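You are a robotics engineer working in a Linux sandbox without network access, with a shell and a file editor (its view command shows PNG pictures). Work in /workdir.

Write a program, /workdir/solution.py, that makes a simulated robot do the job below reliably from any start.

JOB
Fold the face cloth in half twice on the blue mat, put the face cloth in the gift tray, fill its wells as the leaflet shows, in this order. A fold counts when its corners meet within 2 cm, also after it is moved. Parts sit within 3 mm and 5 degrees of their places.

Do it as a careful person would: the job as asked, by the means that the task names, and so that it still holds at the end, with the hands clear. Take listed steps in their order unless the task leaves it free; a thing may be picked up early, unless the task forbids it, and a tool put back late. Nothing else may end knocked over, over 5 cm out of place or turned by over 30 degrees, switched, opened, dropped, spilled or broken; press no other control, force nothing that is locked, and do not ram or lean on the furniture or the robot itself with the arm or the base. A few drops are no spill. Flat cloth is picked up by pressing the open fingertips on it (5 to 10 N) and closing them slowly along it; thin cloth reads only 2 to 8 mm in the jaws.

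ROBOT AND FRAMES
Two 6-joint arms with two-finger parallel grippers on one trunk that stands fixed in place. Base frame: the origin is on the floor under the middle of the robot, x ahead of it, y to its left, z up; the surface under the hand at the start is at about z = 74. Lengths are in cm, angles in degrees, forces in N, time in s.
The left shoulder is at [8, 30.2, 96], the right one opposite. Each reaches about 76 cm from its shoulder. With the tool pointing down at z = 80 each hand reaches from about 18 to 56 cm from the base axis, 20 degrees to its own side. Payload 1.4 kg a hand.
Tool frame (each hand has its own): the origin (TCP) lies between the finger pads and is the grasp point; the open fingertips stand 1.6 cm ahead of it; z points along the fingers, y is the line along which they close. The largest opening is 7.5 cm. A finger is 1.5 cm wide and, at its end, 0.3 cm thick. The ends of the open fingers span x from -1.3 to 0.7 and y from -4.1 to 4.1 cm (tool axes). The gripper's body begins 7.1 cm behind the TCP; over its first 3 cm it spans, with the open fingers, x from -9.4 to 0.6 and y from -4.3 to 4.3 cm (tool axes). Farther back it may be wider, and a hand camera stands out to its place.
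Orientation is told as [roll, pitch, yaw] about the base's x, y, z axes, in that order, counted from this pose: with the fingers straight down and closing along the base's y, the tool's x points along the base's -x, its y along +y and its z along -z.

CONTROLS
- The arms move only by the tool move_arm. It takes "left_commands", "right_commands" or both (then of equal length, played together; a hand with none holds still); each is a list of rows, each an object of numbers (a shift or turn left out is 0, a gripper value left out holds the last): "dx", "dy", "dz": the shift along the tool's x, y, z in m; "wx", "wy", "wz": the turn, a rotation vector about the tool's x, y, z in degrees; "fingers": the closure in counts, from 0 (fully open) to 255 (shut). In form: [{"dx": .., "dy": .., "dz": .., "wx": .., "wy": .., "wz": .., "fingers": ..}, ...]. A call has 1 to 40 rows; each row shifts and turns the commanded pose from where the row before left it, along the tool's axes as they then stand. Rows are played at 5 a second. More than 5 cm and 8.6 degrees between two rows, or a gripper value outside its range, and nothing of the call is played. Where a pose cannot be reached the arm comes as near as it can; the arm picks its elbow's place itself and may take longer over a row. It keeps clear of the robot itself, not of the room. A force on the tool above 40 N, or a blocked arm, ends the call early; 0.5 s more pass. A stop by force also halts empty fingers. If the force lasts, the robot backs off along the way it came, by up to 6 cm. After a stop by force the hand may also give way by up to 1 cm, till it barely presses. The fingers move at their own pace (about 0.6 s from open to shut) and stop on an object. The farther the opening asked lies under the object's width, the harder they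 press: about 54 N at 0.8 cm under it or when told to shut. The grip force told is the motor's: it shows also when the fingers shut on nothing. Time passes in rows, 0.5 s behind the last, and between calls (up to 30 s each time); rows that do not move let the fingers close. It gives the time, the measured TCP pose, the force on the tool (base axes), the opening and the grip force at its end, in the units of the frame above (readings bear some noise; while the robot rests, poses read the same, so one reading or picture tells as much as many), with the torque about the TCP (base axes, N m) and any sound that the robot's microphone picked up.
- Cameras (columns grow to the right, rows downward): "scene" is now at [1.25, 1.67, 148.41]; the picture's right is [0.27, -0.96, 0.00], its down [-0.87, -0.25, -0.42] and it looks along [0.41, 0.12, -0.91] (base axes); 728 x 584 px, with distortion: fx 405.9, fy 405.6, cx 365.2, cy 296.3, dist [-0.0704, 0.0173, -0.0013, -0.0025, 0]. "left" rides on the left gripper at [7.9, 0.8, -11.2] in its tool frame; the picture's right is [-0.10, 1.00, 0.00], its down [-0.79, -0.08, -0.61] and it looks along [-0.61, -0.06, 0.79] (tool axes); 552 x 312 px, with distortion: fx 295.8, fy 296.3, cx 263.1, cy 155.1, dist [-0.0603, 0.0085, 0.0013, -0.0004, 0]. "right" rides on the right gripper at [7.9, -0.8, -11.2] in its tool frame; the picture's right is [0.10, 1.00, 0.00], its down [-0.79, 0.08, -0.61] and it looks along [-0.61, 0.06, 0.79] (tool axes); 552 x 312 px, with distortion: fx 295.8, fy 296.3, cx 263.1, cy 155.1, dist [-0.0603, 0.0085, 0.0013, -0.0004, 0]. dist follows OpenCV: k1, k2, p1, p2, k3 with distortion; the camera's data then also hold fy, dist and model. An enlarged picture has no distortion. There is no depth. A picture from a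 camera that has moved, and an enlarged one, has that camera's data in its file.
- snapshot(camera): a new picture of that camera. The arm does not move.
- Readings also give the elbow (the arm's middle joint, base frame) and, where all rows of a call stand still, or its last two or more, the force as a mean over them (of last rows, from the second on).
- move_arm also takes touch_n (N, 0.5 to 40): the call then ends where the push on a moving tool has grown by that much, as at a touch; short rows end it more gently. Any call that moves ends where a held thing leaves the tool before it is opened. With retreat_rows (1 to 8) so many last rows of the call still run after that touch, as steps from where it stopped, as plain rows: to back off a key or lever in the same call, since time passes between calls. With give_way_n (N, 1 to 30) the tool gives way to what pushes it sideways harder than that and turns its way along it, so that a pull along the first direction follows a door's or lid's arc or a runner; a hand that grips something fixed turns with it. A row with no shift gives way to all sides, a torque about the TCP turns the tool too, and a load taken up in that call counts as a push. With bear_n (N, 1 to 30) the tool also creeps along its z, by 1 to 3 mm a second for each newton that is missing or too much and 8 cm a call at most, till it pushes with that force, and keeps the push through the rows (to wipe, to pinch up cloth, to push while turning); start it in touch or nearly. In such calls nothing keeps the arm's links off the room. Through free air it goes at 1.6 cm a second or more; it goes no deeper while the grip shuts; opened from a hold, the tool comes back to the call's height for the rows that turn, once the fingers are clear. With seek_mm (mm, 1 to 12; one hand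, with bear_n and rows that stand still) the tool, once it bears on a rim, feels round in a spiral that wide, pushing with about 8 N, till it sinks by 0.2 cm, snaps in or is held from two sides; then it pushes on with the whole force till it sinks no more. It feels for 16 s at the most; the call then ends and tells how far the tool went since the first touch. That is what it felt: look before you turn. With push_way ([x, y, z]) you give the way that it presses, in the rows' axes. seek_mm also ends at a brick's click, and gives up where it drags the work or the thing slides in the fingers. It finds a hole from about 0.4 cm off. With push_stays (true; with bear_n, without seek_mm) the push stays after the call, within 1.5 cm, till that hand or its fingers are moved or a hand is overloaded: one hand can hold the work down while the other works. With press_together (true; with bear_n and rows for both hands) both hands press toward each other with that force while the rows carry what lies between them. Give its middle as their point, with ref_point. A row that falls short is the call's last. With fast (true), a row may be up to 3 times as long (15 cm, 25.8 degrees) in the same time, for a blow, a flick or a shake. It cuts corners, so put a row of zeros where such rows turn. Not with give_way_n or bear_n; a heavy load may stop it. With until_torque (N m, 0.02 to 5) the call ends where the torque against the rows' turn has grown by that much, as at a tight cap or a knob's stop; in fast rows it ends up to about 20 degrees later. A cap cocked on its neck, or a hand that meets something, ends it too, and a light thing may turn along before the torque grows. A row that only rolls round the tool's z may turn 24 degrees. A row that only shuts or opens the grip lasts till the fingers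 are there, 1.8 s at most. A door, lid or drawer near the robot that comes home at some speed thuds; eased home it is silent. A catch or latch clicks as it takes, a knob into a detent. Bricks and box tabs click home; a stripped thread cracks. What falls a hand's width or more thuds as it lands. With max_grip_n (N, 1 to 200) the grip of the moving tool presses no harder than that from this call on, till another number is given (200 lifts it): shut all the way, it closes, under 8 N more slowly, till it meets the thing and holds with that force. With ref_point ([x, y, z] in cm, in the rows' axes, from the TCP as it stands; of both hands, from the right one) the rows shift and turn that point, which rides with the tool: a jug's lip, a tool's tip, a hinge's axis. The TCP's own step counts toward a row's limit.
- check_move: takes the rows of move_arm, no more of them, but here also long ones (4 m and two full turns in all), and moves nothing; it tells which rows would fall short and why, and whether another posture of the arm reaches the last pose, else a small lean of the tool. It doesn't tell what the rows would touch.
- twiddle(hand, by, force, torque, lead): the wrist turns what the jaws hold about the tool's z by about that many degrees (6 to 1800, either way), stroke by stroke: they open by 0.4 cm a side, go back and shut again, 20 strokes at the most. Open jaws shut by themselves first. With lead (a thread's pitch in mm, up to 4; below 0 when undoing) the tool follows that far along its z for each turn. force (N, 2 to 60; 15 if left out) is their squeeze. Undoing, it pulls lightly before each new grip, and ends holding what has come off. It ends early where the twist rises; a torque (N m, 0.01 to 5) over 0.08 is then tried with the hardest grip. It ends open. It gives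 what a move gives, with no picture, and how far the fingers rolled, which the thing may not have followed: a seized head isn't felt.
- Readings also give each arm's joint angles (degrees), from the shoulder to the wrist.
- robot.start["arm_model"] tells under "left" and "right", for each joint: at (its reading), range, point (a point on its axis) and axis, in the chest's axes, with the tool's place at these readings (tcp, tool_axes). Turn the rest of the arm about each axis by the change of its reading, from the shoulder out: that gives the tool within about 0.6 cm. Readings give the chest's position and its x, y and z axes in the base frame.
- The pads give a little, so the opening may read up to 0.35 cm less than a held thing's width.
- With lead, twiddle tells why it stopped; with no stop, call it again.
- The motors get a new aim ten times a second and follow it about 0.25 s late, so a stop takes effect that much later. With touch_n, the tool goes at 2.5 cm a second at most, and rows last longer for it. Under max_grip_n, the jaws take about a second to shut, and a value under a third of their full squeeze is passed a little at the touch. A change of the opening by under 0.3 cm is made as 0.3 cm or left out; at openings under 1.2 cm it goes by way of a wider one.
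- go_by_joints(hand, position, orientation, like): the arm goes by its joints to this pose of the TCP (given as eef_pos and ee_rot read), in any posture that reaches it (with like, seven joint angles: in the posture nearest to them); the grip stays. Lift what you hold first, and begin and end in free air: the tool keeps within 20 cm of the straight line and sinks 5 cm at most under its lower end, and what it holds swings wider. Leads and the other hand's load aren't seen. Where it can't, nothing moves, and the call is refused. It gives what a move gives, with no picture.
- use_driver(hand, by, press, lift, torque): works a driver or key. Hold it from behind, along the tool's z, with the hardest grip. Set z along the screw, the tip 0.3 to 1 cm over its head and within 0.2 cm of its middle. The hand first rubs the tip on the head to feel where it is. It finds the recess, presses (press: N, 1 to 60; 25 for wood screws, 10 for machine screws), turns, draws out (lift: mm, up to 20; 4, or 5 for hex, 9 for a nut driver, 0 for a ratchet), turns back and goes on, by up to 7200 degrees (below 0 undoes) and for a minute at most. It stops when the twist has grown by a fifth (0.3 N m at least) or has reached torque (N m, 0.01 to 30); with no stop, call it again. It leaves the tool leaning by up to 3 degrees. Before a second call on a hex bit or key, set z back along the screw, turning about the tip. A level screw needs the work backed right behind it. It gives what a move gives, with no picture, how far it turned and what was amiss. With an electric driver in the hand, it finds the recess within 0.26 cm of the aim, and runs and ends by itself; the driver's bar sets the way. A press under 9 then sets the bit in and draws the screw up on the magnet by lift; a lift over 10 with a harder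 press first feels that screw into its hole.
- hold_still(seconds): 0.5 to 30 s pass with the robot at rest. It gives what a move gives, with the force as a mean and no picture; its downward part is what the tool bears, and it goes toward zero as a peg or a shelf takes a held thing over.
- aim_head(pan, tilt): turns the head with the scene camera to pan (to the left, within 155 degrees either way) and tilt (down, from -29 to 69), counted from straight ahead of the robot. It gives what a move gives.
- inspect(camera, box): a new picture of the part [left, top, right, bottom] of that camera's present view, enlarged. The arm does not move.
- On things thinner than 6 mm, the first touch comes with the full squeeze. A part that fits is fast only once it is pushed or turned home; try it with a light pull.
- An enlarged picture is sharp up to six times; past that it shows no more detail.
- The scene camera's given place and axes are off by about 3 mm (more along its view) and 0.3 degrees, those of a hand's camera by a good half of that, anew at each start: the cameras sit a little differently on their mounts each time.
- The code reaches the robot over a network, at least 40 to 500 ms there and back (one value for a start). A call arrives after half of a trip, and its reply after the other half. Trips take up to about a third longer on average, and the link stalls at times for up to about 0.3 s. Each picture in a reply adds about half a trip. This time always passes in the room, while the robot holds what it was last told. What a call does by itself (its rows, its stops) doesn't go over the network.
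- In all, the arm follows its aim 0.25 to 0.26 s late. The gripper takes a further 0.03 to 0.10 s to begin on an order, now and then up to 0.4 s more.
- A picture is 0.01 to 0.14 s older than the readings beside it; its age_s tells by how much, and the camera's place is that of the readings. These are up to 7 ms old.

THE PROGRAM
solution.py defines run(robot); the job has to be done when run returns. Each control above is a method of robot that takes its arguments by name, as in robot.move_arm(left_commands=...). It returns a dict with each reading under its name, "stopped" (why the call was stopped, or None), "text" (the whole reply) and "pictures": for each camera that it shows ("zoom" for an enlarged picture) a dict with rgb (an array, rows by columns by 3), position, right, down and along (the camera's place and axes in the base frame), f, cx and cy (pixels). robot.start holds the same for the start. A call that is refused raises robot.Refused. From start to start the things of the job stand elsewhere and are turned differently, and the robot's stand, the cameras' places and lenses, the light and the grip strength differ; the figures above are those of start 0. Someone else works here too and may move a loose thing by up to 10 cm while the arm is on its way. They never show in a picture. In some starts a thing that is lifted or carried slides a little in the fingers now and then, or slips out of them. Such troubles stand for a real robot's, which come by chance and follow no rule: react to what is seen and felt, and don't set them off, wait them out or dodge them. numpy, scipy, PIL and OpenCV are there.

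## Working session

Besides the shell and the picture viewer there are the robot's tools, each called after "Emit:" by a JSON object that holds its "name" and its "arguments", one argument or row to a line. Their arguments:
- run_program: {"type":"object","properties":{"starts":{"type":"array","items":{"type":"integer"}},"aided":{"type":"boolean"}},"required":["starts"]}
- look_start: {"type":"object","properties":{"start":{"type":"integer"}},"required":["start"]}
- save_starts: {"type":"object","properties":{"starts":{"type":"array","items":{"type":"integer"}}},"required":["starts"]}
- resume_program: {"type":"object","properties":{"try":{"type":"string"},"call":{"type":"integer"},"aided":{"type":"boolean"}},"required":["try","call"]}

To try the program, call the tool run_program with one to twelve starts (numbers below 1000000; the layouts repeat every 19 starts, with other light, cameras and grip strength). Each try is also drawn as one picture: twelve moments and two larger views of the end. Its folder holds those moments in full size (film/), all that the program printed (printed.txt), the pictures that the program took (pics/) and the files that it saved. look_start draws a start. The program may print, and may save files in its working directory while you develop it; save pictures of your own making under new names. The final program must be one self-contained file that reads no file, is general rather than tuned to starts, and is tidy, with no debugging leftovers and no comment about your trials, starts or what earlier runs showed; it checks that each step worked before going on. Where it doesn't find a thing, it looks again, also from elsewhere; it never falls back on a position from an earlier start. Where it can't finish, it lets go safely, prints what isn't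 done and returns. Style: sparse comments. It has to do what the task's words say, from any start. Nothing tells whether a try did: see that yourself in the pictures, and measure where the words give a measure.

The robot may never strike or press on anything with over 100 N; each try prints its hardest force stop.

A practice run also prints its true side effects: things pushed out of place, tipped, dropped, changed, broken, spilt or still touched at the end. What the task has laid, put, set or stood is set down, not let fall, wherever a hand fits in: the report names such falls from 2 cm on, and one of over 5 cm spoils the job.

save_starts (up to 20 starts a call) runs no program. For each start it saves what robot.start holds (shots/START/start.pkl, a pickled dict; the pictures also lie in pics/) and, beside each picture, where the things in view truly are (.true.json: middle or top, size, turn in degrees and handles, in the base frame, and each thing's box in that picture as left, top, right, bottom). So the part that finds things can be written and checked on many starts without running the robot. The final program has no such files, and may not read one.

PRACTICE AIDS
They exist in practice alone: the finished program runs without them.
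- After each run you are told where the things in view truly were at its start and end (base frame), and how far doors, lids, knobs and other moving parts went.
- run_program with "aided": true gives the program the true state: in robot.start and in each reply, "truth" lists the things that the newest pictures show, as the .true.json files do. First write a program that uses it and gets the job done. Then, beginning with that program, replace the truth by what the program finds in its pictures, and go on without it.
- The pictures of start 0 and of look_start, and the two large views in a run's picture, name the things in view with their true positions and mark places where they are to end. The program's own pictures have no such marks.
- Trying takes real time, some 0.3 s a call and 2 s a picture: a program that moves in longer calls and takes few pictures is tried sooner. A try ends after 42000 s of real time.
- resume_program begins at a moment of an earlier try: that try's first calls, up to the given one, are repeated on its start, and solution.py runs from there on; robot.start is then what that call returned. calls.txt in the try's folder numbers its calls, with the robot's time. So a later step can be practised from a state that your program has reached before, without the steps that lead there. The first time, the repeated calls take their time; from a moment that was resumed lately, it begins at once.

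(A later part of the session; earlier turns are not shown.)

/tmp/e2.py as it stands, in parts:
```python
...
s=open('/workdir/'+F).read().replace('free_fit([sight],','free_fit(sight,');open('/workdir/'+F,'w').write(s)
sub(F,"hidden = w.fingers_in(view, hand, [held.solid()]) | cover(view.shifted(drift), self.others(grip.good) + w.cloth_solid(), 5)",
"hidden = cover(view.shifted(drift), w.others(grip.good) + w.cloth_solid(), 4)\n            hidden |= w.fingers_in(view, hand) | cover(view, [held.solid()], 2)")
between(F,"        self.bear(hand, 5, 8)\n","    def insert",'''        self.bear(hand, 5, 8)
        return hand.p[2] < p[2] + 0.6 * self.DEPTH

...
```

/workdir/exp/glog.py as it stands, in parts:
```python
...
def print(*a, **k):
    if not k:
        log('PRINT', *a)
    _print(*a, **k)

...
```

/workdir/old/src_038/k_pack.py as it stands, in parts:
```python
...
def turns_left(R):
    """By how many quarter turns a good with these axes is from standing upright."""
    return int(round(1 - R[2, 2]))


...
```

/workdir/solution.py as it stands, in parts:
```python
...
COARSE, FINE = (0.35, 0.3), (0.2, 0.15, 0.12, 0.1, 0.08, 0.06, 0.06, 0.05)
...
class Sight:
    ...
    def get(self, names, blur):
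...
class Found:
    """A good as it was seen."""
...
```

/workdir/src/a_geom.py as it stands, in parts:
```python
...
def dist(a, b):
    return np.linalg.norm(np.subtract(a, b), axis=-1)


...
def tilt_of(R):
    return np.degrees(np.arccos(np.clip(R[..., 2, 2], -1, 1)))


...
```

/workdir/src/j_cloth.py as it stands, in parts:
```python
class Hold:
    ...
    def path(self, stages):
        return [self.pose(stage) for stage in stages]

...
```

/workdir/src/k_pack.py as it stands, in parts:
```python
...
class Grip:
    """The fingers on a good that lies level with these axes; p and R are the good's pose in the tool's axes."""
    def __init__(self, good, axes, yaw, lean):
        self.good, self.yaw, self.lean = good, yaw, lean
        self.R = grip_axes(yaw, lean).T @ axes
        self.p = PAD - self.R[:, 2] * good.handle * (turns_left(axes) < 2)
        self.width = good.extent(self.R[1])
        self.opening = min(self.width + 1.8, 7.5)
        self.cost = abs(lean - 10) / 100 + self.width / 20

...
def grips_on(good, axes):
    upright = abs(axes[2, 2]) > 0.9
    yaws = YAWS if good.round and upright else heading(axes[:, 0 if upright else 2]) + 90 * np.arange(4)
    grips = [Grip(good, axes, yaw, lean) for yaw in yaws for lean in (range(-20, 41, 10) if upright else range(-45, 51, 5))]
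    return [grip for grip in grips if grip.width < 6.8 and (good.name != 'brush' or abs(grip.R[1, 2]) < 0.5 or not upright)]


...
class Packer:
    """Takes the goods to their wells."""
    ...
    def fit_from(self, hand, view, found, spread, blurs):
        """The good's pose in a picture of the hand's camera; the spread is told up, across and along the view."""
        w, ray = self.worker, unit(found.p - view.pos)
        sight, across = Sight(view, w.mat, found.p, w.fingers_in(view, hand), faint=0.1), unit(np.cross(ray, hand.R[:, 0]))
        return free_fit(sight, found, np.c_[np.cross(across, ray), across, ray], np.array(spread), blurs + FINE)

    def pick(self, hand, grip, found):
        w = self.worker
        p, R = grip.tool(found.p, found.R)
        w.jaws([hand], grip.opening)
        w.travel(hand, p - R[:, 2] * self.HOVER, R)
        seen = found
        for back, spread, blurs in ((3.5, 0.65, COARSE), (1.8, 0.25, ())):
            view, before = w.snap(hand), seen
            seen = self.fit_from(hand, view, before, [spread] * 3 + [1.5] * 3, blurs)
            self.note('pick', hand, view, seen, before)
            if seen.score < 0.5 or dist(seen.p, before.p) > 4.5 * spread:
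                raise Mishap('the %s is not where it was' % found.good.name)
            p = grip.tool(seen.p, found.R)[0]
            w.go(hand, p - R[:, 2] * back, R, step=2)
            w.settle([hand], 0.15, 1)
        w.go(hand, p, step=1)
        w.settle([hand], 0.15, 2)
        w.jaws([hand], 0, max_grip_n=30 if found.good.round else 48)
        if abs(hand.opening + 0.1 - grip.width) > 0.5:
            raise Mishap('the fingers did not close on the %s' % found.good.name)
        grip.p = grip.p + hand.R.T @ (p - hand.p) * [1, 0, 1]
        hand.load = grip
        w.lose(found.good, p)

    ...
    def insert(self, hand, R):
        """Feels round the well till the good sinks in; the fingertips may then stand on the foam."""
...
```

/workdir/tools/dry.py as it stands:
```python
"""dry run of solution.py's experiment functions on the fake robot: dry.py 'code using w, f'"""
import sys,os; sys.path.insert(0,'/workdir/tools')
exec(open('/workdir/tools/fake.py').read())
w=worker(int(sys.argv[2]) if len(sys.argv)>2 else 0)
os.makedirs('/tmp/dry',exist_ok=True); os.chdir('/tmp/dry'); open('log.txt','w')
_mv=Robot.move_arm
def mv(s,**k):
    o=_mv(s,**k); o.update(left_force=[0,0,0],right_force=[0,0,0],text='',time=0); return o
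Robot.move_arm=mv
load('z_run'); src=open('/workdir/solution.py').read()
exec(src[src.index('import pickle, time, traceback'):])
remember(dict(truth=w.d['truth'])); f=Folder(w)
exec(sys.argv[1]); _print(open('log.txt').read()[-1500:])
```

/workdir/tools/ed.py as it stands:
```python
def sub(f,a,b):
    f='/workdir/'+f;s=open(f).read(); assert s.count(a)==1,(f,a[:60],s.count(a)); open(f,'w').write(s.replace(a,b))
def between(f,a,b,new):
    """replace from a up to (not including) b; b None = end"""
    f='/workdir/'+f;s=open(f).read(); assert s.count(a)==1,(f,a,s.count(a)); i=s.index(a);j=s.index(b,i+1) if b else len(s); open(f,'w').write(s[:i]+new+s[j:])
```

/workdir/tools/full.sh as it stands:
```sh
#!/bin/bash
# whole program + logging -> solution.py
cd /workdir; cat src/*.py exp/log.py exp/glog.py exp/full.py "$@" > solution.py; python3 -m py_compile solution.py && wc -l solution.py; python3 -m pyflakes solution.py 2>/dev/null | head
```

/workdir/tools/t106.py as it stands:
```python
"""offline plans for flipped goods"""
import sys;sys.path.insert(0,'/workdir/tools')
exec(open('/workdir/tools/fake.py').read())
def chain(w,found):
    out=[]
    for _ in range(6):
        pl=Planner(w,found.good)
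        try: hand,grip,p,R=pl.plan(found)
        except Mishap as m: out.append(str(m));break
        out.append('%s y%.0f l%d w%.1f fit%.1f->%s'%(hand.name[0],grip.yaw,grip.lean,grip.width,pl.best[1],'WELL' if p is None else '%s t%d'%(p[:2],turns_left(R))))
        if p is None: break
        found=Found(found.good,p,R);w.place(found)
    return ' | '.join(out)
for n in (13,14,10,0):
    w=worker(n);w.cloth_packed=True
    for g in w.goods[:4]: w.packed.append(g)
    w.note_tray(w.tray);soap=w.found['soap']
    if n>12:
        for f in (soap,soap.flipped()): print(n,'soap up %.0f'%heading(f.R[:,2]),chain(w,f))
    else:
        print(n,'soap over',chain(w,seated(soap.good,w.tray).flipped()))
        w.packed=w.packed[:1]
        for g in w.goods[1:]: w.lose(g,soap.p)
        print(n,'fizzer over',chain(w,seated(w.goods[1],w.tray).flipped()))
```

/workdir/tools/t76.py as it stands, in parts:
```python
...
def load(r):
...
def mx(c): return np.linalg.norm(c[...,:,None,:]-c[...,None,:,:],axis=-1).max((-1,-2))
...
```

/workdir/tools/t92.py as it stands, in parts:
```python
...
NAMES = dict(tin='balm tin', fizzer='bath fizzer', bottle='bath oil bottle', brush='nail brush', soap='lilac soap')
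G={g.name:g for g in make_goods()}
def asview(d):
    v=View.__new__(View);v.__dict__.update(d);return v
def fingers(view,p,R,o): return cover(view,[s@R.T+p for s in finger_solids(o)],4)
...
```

```bash
cd /workdir && python3 - <<'EOF'
import sys;sys.path.insert(0,'tools')
from ed import *
sub('src/k_pack.py',"good.handle * (turns_left(axes) < 2)","good.handle * (1 if turns_left(axes) < 2 else -1)")
sub('tools/t106.py',"for n in (13,14,10,0):","for n in (10,0,5):")
EOF
time OMP_NUM_THREADS=1 python3 tools/t106.py; python3 tools/t76.py 036 037 038 | cut -c1-200
```

```text
10 soap over r y73 l30 w2.4 fit0.6->[33.5 21. ] t2 | l y60 l40 w2.4 fit1.0->[33.5 21. ] t1 | l y60 l40 w2.4 fit1.0->[33.5 21. ] t0 | r y60 l30 w2.4 fit0.9->WELL
10 fizzer over r y30 l20 w3.8 fit0.3->[30.5 21. ] t2 | l y15 l10 w3.8 fit1.0->[33.5 21. ] t2 | l y60 l10 w3.8 fit1.0->[33.5 21. ] t2 | l y60 l10 w3.8 fit1.0->[33.5 21. ] t2 | l y60 l10 w3.8 fit1.0->[33.5 21. ] t2 | l y60 l10 w3.8 fit1.0->[33.5 21. ] t2
0 soap over l y275 l40 w2.4 fit0.5->[29.5 18. ] t1 | l y270 l40 w2.4 fit1.0->[32.5 18. ] t0 | r y60 l20 w2.4 fit1.0->WELL
0 fizzer over r y315 l20 w3.8 fit0.4->[32.5 12. ] t2 | l y0 l10 w3.8 fit1.0->[32.5 12. ] t2 | l y315 l10 w3.8 fit1.0->[32.5 12. ] t2 | l y315 l10 w3.8 fit1.0->[32.5 12. ] t2 | l y315 l10 w3.8 fit1.0->[32.5 12. ] t2 | l y315 l10 w3.8 fit1.0->[32.5 12. ] t2
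5 soap over l y266 l40 w2.4 fit0.5->[38.5 18. ] t1 | l y255 l40 w2.4 fit1.0->[35.5 21. ] t0 | l y-105 l20 w2.4 fit0.9->WELL
5 fizzer over r y45 l10 w3.8 fit0.4->[32.5 12. ] t2 | l y0 l10 w3.8 fit1.0->[32.5 12. ] t2 | l y300 l10 w3.8 fit1.0->[32.5 12. ] t2 | l y300 l10 w3.8 fit1.0->[32.5 12. ] t2 | l y300 l10 w3.8 fit1.0->[32.5 12. ] t2 | l y300 l10 w3.8 fit1.0->[32.5 12. ] t2
036_228 one [ 0.95  0.95 -0.71  1.74] mat [ 0.4  0.9 -0.4  0.5  0.3  0.3] 1.0 d [-0.4 -0.4 -0.7 -0.7 -0.9 -0.7] 1.3
036_230 one [ 0.52  1.1  -0.78  2.2 ] mat [0.3 1.1 0.1 0.2 0.5 0.8] 1.1 d [-0.2 -1.  -0.5 -0.5 -0.6 -0.6] 0.7
036_231 one [ 0.33  1.07 -0.33  1.45] mat [-0.1  0.9  0.6  1.6  0.8  0.4] 1.7 d [-0.  -0.6 -0.4 -1.  -0.6 -1.1] 1.3
036_232 one [ 0.36  0.34 -0.63  1.14] mat [-0.   0.4 -0.4  1.8 -0.1  0.5] 1.8 d [ 0.5  0.3  0.4 -0.3  0.6 -0.4] 1.6
036_233 one [-1.9 -0.  -0.9  2.3] mat [-2.2 -0.  -0.9 -0.6  0.  -0.4] 2.2 d [ 0.2 -0.3 -0.1 -0.2  0.1 -0. ] 2.1
036_235 one [-0.3   0.2  -0.39  1.1 ] mat [-0.5  0.2 -0.6  0.4 -0.3 -0.7] 1.1 d [-0.  -0.7 -0.  -0.8  0.2 -0.9] 1.6
036_237 one [-0.01  0.7  -0.42  1.09] mat [-0.5  0.8 -0.3  2.3 -0.2  1.1] 2.3 d [ 0.2 -0.6  0.4 -0.2  0.6 -0.3] 2.1
036_239 one [ 0.61  0.8  -0.09  0.7 ] mat [ 0.3  0.6  0.   2.2 -0.3  0.2] 2.2 d [ 0.3  0.1 -0.2 -0.5 -0.4 -0.6] 2.1
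036_240 one [ 1.16  1.71 -0.15  1.69] mat [ 1.   1.7 -0.4  2.2 -0.1  1.2] 2.2 d [-0.4 -0.5 -0.5 -0.5 -0.5 -0.9] 1.9
036_243 one [ 0.1   0.6  -0.21  1.4 ] mat [-0.3  0.7 -0.3  1.  -0.   0.1] 1.0 d [ 0.  -0.6  0.3 -0.5  0.4 -0.7] 1.2
036_244 one [-1.1  -0.02 -0.11  0.8 ] mat [-1.6 -0.  -0.8  0.5 -0.9 -1. ] 1.6 d [ 0.7 -0.3  0.5 -0.1  0.7 -0.3] 1.7
036_245 one [0.78 0.82 0.07 1.4 ] mat [0.5 0.9 0.6 1.  0.6 0.1] 1.2 d [-0.3  0.2 -0.2  0.1 -0.3 -0.4] 1.4
037_247 one [ 0.37  1.31 -0.14  1.4 ] mat [-0.   1.2  0.2  1.7  0.5  0.7] 1.7 d [ 0.1 -0.2  0.2 -0.6  0.3 -0.5] 1.2
037_248 one [ 0.34  1.09 -0.36  1.11] mat [-0.2  1.  -0.   2.5  0.1  1.4] 2.5 d [ 0.2 -0.   0.3 -0.4  0.6 -0.6] 2.1
037_249 one [0.63 1.34 0.13 1.31] mat [ 0.3  1.3 -0.3  1.7 -0.3  0.6] 1.7 d [-0.4 -0.5 -0.5 -1.  -0.3 -1. ] 1.4
037_251 one [ 0.22  0.92 -0.83  1.43] mat [-0.2  1.  -0.4  1.5  0.5  0.8] 1.5 d [ 0.1 -0.3  0.1 -0.6 -0.3 -0.7] 0.9
037_253 one [0.25 1.18 0.1  0.79] mat [-0.2  1.  -0.5  1.2  0.3 -0.3] 1.7 d [ 0.2 -0.1  0.3 -0.2 -0.  -0.2] 1.5
037_255 one [ 0.27  1.01 -0.25  1.49] mat [-0.3  0.9  0.   2.   0.2  0.6] 2.0 d [ 0.4 -0.3  0.7 -0.3  0.9 -0.4] 1.9
037_256 one [ 0.14  1.01 -0.16  0.89] mat [-0.4  0.7 -0.   1.7 -0.   0.1] 1.7 d [ 0.9  0.4  0.7 -0.1  1.2  0. ] 1.7
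037_257 one [ 0.46  1.45 -0.15  1.49] mat [ 0.1  1.4 -0.3  1.9  0.   0.9] 1.9 d [ 0.7 -0.1  0.7 -0.2  0.6 -0.5] 1.7
037_259 one [0.92 1.69 0.   1.73] mat [ 0.8  1.6 -0.2  1.4  0.   1. ] 1.8 d [ 0.5 -0.1  0.4 -0.3  0.3 -0.3] 2.0
037_260 one [ 0.35  0.41 -0.52  1.24] mat [ 0.   0.4 -0.8  0.7 -0.3 -0.1] 1.1 d [ 0.2 -0.5 -0.1 -1.  -0.3 -1. ] 1.2
037_261 one [ 0.73  1.28 -0.07  1.4 ] mat [0.3 1.2 0.  1.4 0.2 0.7] 1.4 d [ 0.1  0.  -0.  -0.2  0.2 -0.5] 1.3
037_265 one [ 0.4   0.83 -0.11  0.85] mat [-0.1  0.8 -0.1  1.2  0.3 -0.1] 1.3 d [ 0.5 -0.2  0.7 -0.3  0.6 -0.6] 1.6
038_266 one [ 0.78  1.41 -0.02  1.5 ] mat [ 0.6  1.4 -0.3  1.1 -0.3  0.7] 1.5 d [-0.1 -0.4 -0.2 -0.7 -0.1 -0.9] 1.6
038_276 one [ 0.48  1.48 -0.02  1.6 ] mat [ 0.2  1.4 -0.8  0.7 -0.6 -0.4] 1.9 d [ 0.2 -0.4 -0.1 -0.8  0.  -0.4] 2.1
038_278 one [ 0.48  1.25 -0.23  1.38] mat [ 0.1  1.2 -0.4  2.  -0.3  0.8] 2.0 d [ 0.3 -0.6  0.2 -1.1  0.2 -1.1] 1.2
038_279 one [ 0.6   0.97 -0.09  1.48] mat [ 0.3  1.  -0.3  1.  -0.4 -0.1] 1.3 d [ 0.2 -0.5 -0.2 -0.8  0.1 -0.9] 1.7
038_280 one [ 0.51  1.6  -0.19  1.6 ] mat [ 0.   1.4 -0.1  1.4  0.2  1. ] 1.4 d [ 0.2 -0.1  0.3 -0.3  0.5 -0.5] 1.3
038_283 one [ 1.58  1.42 -0.42  1.49] mat [ 1.4  1.3 -0.1  0.6  0.1  0.6] 1.9 d [-0.7  0.5 -0.7  0.  -1.1 -0.2] 2.2
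mat [ 0.42  1.28 -0.33  1.14 -0.22  0.44] [0.47 0.16 0.22 0.45 0.29 0.49]
d [ 0.13 -0.25  0.05 -0.46  0.09 -0.57] [0.35 0.33 0.41 0.32 0.54 0.3 ]
now (np.float64(0.49179177554941605), np.float64(0.4111111111111111), np.float64(1.917311771769998))
static lead, moving lead, aside, end shift, end run [-0.7   0.15 -0.22  0.13 -0.31] (np.float64(0.30159198739308557), np.float64(0.2), np.float64(1.6387098088741623))
real	2m48.823s
user	2m48.270s
sys	0m0.258s
```

```bash
cd /workdir && python3 - <<'EOF'
import sys;sys.path.insert(0,'tools')
from ed import *
sub('src/k_pack.py',"    grips = [Grip(good, axes, yaw, lean) for yaw in yaws for lean in (range(-20, 41, 10) if upright else range(-45, 51, 5))]\n",
"    leans = (range(-20, 41, 10), range(-45, 51, 5), range(-40, 41, 10))[turns_left(axes)]\n    grips = [Grip(good, axes, yaw, lean) for yaw in yaws for lean in leans]\n")
sub('tools/t106.py',"for n in (10,0,5):","for n in (10,5):")
EOF
(OMP_NUM_THREADS=1 python3 tools/t106.py | grep fizzer) &
cat > tools/t107.py <<'EOF'
"""pooled tuning: each run's mean is taken out"""
import sys;sys.path.insert(0,'/workdir/tools')
from t76 import *
from scipy.optimize import minimize
M,T,means=[],[],{}
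for n in sys.argv[1:]:
    R=[]
    for r in sorted(glob.glob('/workdir/data/r%s_*'%n)):
        try: R.append(load(r))
        except Exception: pass
    R=[x for x in R if abs(x[0][0]-0.4)<1.0];m=np.array([x[1] for x in R]);t=np.array([x[2] for x in R]);means[n]=m.mean(0)
    print(n,len(R),'mat',m.mean(0)[1:].ravel(),'tray',t.mean(0)[1:].ravel());M+=list(m-m.mean(0));T+=list(t-m.mean(0))
M,T=np.array(M),np.array(T);print('sd mat',M.std(0)[1:].ravel(),'tray',T.std(0)[1:].ravel())
X=np.c_[M[:,1:].reshape(-1,6),T[:,1:].reshape(-1,6)];S=np.random.default_rng(0).multivariate_normal(X.mean(0),np.cov(X.T)*1.1,20000).reshape(-1,2,3,2);S=np.concatenate([0*S[:,:,:1],S],2)
def sh(s): return np.array([[0,0],[s[0],s[2]],[s[1]+s[3],s[4]-s[2]],[s[3],s[4]]])
def sides(c): return np.linalg.norm(c-np.roll(c,1,-2),axis=-1).max(-1)
def rates(s):
    c=S+base+sh(s);return np.array([(mx(c).max(1)>2).mean(),(mx(c)[:,1]>2).mean(),(sides(c).max(1)>2).mean()])
def soft(s):
    c=S+base+sh(s);f=lambda v:(1/(1+np.exp(-(v-2)/0.05))).mean();return f(mx(c).max(1))+f(mx(c)[:,1])+2*f(sides(c).max(1))
base=means[sys.argv[-1]];r=minimize(soft,np.zeros(5),method='Powell')
print('last run: strict both, strict tray, sides',rates(np.zeros(5)),'\nstatic lead, moving lead, aside, end shift, end run',r.x,rates(r.x),'best mat mean',(base+sh(r.x))[1:].ravel())
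EOF
python3 tools/t107.py 036 038 037; wait; diff old/src_037/j_cloth.py src/j_cloth.py
```

```text
036 10 mat [ 0.11  0.82 -0.11  1.32  0.12  0.4 ] tray [ 0.06  0.44 -0.27  0.85 -0.04 -0.26]
038 5 mat [ 0.22  1.28 -0.38  1.25 -0.29  0.4 ] tray [ 0.4   0.9  -0.38  0.5  -0.14 -0.36]
037 12 mat [ 0.01  1.05 -0.2   1.56  0.12  0.53] tray [0.29 0.89 0.07 1.13 0.43 0.02]
sd mat [0.36 0.32 0.31 0.57 0.3  0.51] tray [0.37 0.43 0.5  0.69 0.54 0.58]
last run: strict both, strict tray, sides [0.32 0.18 0.1 ] 
static lead, moving lead, aside, end shift, end run [-0.42  0.21  0.17 -0.25 -0.09] [0.24 0.15 0.07] best mat mean [-0.41  1.21 -0.24  1.3  -0.13  0.43]
10 fizzer over r y30 l20 w3.8 fit0.3->[30.5 21. ] t2 | l y45 l-40 w3.8 fit1.0->[36.5 21. ] t1 | l y45 l-40 w3.8 fit0.7->[33.5 21. ] t0 | r y45 l30 w3.8 fit1.0->WELL
5 fizzer over r y45 l10 w3.8 fit0.4->[32.5 12. ] t2 | l y30 l-40 w3.8 fit1.0->[35.5 18. ] t1 | r y-60 l-40 w3.8 fit1.0->[38.5 12. ] t0 | r y0 l20 w3.8 fit1.0->WELL
48,49c48,49
<     INSET, END_FROM_EDGE, STACK_FROM_END = 2.0, 4.3, 4.2
<     STRIPE, EVEN_GRIP, SPRING_BACK, END_RUN = 11.25, (0.55, 1.2), 1.0, {1: 0.4, -1: -0.3}
---
>     INSET, END_FROM_EDGE, STACK_FROM_END = 2.0, (4.3, 4.1), 4.2
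>     STRIPE, EVEN_GRIP, SPRING_BACK, END_RUN = 11.25, (0.55, 1.2), 1.0, {1: 0.1, -1: -0.3}
319c319
<         self.ahead, shifts = heading(corners[1] - corners[0]) - 90, np.zeros(2)
---
>         self.ahead, shifts = heading(corners[1] - corners[0]) - 90, np.array([-0.1, 0.7])[::self.side]
365c365,366
<         return hold.moved(hold.edge + out * (run + self.END_RUN[self.side]), hold.inward)
---
>         bunched = 1.5 * max(0, hold.hand.opening - 0.72)
>         return hold.moved(hold.edge + out * (run + self.END_RUN[self.side] + bunched), hold.inward)
370,371c371,372
<         near = quad[[0, 3]]
<         start, goal = (near + unit(quad[[1, 2]] - near) * self.END_FROM_EDGE)[::-self.side]
---
>         near, far = quad[[0, 3]][::-self.side], quad[[1, 2]][::-self.side]
>         start, goal = near + unit(far - near) * np.c_[list(self.END_FROM_EDGE)]
377c378
<         over = self.onto_end(over, near[::self.side][0])
---
>         over = self.onto_end(over, near[1])
```

```bash
cd /workdir && python3 - <<'EOF'
import sys;sys.path.insert(0,'tools')
from ed import *
f='src/j_cloth.py'
sub(f,"2.0, (4.3, 4.1), 4.2","2.0, (4.3, 4.2), 4.2")
sub(f,"{1: 0.1, -1: -0.3}","{1: 0.25, -1: -0.3}")
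sub(f,"np.array([-0.1, 0.7])[::self.side]","np.zeros(2)")
EOF
cat > tools/t108.py <<'EOF'
"""pick scores with the present code"""
import sys;sys.path.insert(0,'/workdir/tools')
from t92 import *
from multiprocessing import Pool
from types import SimpleNamespace as NS
def job(f):
    d=pickle.load(open(f,'rb'));g=G[d['name']];hand=NS(p=d['p'],R=d['R'],opening=d['o'])
    w=NS(mat=d['mat'],room=None,fingers_in=lambda v,h:fingers(v,h.p,h.R,h.opening));before=Found(g,*d['before'])
    seen=Packer(w).fit_from(hand,asview(d['view']),before,[0.65]*3+[1.5]*3,COARSE);t=d['truth'].get(NAMES[g.name])
    there=t is not None and dist(np.array(t['centre']),before.p)<2.5 and abs(t['tilt']-tilt_of(before.R))%180<30
    return g.name,f[14:-9],there,seen.score,dist(seen.p,before.p)
cv2.setNumThreads(1)
with Pool(2) as P: R=P.map(job,sorted(glob.glob('/workdir/data/r0[23][689]_*/g*_pick.pkl')+glob.glob('/workdir/data/r031_*/g*_pick.pkl')))
for n in G:
    ok=sorted(r[3] for r in R if r[0]==n and r[2]);print(n,len(ok),'low',np.round(ok[:8],2),'median %.2f'%np.median(ok),'far',np.sort([r[4] for r in R if r[0]==n and r[2]])[-4:].round(1),'\n   false',np.sort([r[3] for r in R if r[0]==n and not r[2]]).round(2))
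print([(r[1],round(r[3],2)) for r in R if r[2] and r[3]<0.62])
EOF
OMP_NUM_THREADS=1 python3 tools/t108.py; cat exp/full.py
```

```text
tin 68 low [0.68 0.77 0.79 0.79 0.81 0.82 0.82 0.85] median 0.97 far [1.2 1.5 1.6 5.6] 
   false [0.06]
fizzer 103 low [0.74 0.77 0.78 0.84 0.84 0.85 0.86 0.86] median 1.07 far [2.2 2.2 2.2 2.3] 
   false [-0.    0.1   0.11  0.12  0.15  0.15  0.17  0.22  0.22  0.23  0.27  0.27
  0.56  0.72  0.72  0.73  0.73  0.74  0.74  0.74  0.74  0.77  0.77  0.77
  0.78  0.78  0.79  0.79  0.8   0.84  0.86  0.86  0.86  0.92  0.92  0.95
  1.07  1.08  1.08  1.13]
bottle 60 low [0.89 0.9  0.91 0.91 0.92 0.92 0.92 0.93] median 1.02 far [1.4 1.4 1.4 1.6] 
   false []
brush 92 low [0.49 0.63 0.65 0.69 0.81 0.81 0.82 0.82] median 1.02 far [1.1 1.2 1.2 1.2] 
   false [0.68 0.77 0.8  0.82 0.82 0.82 0.82 0.84 0.84 0.84 0.85 0.85 0.86 0.87
 0.88 0.88 0.89 0.9  0.9  0.9  0.91 0.91 0.91 0.92 0.93 0.93 0.93]
soap 46 low [0.76 0.79 0.82 0.84 0.85 0.86 0.88 0.89] median 1.01 far [1.1 1.2 1.3 1.4] 
   false [0.21 0.3  0.35 0.38 0.42 0.45 0.45 0.51 0.56 0.56 0.57 0.58 0.6  0.65
 0.71 0.74 0.77 1.09 1.11 1.13 1.13]
[('r029_91/g023', 0.49)]

traced(Folder, 'pinch', 'plan_drag', 'laid_corners', 'quad', 'corner_leads', 'unmoved', 'plan_spread', 'back_off')
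traced(Worker, 'tray_moved')
traced(Packer, 'try_well', 'back_off')
_fw = fit_wooden


def fit_wooden(view, thing, reaches, hidden=None):
    out = _fw(view, thing, reaches, hidden)
    if reaches[0] == 10:
        log('    wood', type(thing).__name__, thing.pose, '%.2f' % out)
    return out


def dump(w, f):
    pickle.dump({'%.1f' % STATE['time']: ([h.fault.tolist() for h in w.hands], f.ahead, f.side)}, open('state.pkl', 'ab'))


def after(cls, name, then):
    def wrapper(self, *a, _f=getattr(cls, name), **k):
        STATE['good'] = a[0].name if name == 'pack' else STATE.get('good')
        out = _f(self, *a, **k)
        then(self, *a)
        return out
    setattr(cls, name, wrapper)


def cloth_step(name):
    def then(f):
        f.worker.snap()
        dump(f.worker, f)
        if 'face cloth' in STATE['truth']:
            log('==', name, cloth(), f.side, rel(f.ahead))
    after(Folder, name, then)


for _n in ('fold_once', 'fold_twice', 'to_tray'):
    cloth_step(_n)
after(Packer, 'pack', lambda k, g: log('==', g.name, true_good(g.name)))
after(Worker, 'get_ready', lambda w: (log('== ready', *[(len(h.looks), h.fault[:6]) for h in w.hands], *['%s %.2f' % (n, f.score) for n, f in w.found.items()]), STATE.update(cloth=1)))
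_sighted = Folder.sighted


def sighted(self, hold, height):
    out = _sighted(self, hold, height)
    log('    sighted', hold.hand.name, 'none' if out is hold else '%.2f' % ((out.edge - hold.edge) @ -way(hold.inward)), hold.edge, '%.0f' % hold.inward, 'lean', hold.lean)
    return out


Folder.sighted = sighted
_onto = Folder.onto_end


def onto_end(self, hold, corner):
    out = _onto(self, hold, corner)
    log('    onto_end %.2f' % ((out.edge - hold.edge) @ way(hold.inward)))
    return out


Folder.onto_end = onto_end
traced(Folder, 'put_back')
_bear = Packer.bear


def bear(self, hand, force, rows, **k):
    g = hand.load.good
    if force == 5 and NAMES[g.name] in STATE['truth']:
        t, tr = STATE['truth'][NAMES[g.name]], STATE['truth']['gift tray']
        off = np.array(t['centre']) - tr['centre'] - turn(UP, tr['yaw'] + 90) @ at(TRUE_WELL[g.name], 0)
        log('    AIM', g.name, hand.name, 'lean', hand.load.lean, 'w', hand.load.width, (10 * off @ turn(UP, heading(-hand.R[:, 0]))).round()[:2])
    return _bear(self, hand, force, rows, **k)


Packer.bear = bear
_run = run


def run(robot):
    log('layout', layout(robot))
    try:
        _run(robot)
    except Exception as e:
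        log(traceback.format_exc())
        print(repr(e))
    robot.aim_head(pan=0, tilt=58)
    t = STATE['truth'].get('gift tray')
    if t:
        w = Body(robot)
        w.zoom(w.snap(), np.array(t['centre']) + grid((-17, 17), (-17, 17), [0]))
        log('== end', *[n + ' ' + true_good(n).split('WELL')[-1] for n in NAMES], _cloth(), rel(0))
```

```bash
cd /workdir && sed -i 's/if seen.score < 0.5 or/if seen.score < 0.55 or/' src/k_pack.py && tools/full.sh && python3 tools/dry.py "$(cat tools/dry1.txt)" 0 2>&1 | tail -5; cat tools/dry1.txt
cp -r src old/src_039
```

```text
2505 solution.py
   0/  12    1r  r[ 33.4 -12.8  85. ] e[0 0 0] Fz0 o4.00 
   0/  12    1r  r[ 33.4 -12.8  86. ] e[0 0 0] Fz0 o4.00 
   0/  12    18r  r[ 25.7 -43.8  98. ] e[0 0 0] Fz0 o4.00 
   0/  12 == to_tray [[46.9,34.5,74.4],[40.1,27.3,74.3],[44.8,13.0,74.3],[54.4,34.1,74.4]] o0.34 t79.8 1 1-0(-6.8 -7.2) 3-0(7.5 -0.4) max 9.9

Folder.END.least=Folder.STACK.least=0;Folder.EVEN_GRIP=(0,7)
Worker.tray_moved=lambda s,h=():False
Folder.unmoved=lambda s:True
w.snap=lambda h=None:asview(w.d['scene'],View)
L=[]
def lc(s,o,a):
    L[:]=[o+way(a+90*k)[:2]*14 for k in (-1,1)];return np.array(L)
Folder.laid_corners=lc
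it=iter([np.array([1.,2.]),np.array([0.,0.]),np.array([1.,1.])])
Folder.corner_leads=lambda s,c:next(it)
f.fold_once();_print('fold1',w.robot.calls,w.robot.rows,f.side,f.ahead,L)
o=way(f.ahead)[:2]
Folder.quad=lambda s,n,l:np.array([L[0],L[0]+15*o,L[1]+15*o,L[1]])
it2=iter([np.array([.5,.5]),np.array([.6,.5])]*19)
_es=Folder.edge_seen
def es(s,*a):
    _es(s,*a);return next(it2)
Folder.edge_seen=es
f.fold_twice();_print('fold2',w.robot.calls,w.robot.rows)
m=np.mean(L,0);a,b=(L[0],m) if f.side>0 else (m,L[1])
Folder.quad=lambda s,n,l:np.array([a,a+15*o,b+15*o,b])
Folder.check_in_tray=lambda s:None
f.to_tray();_print('tray',w.robot.calls,w.robot.rows)
```

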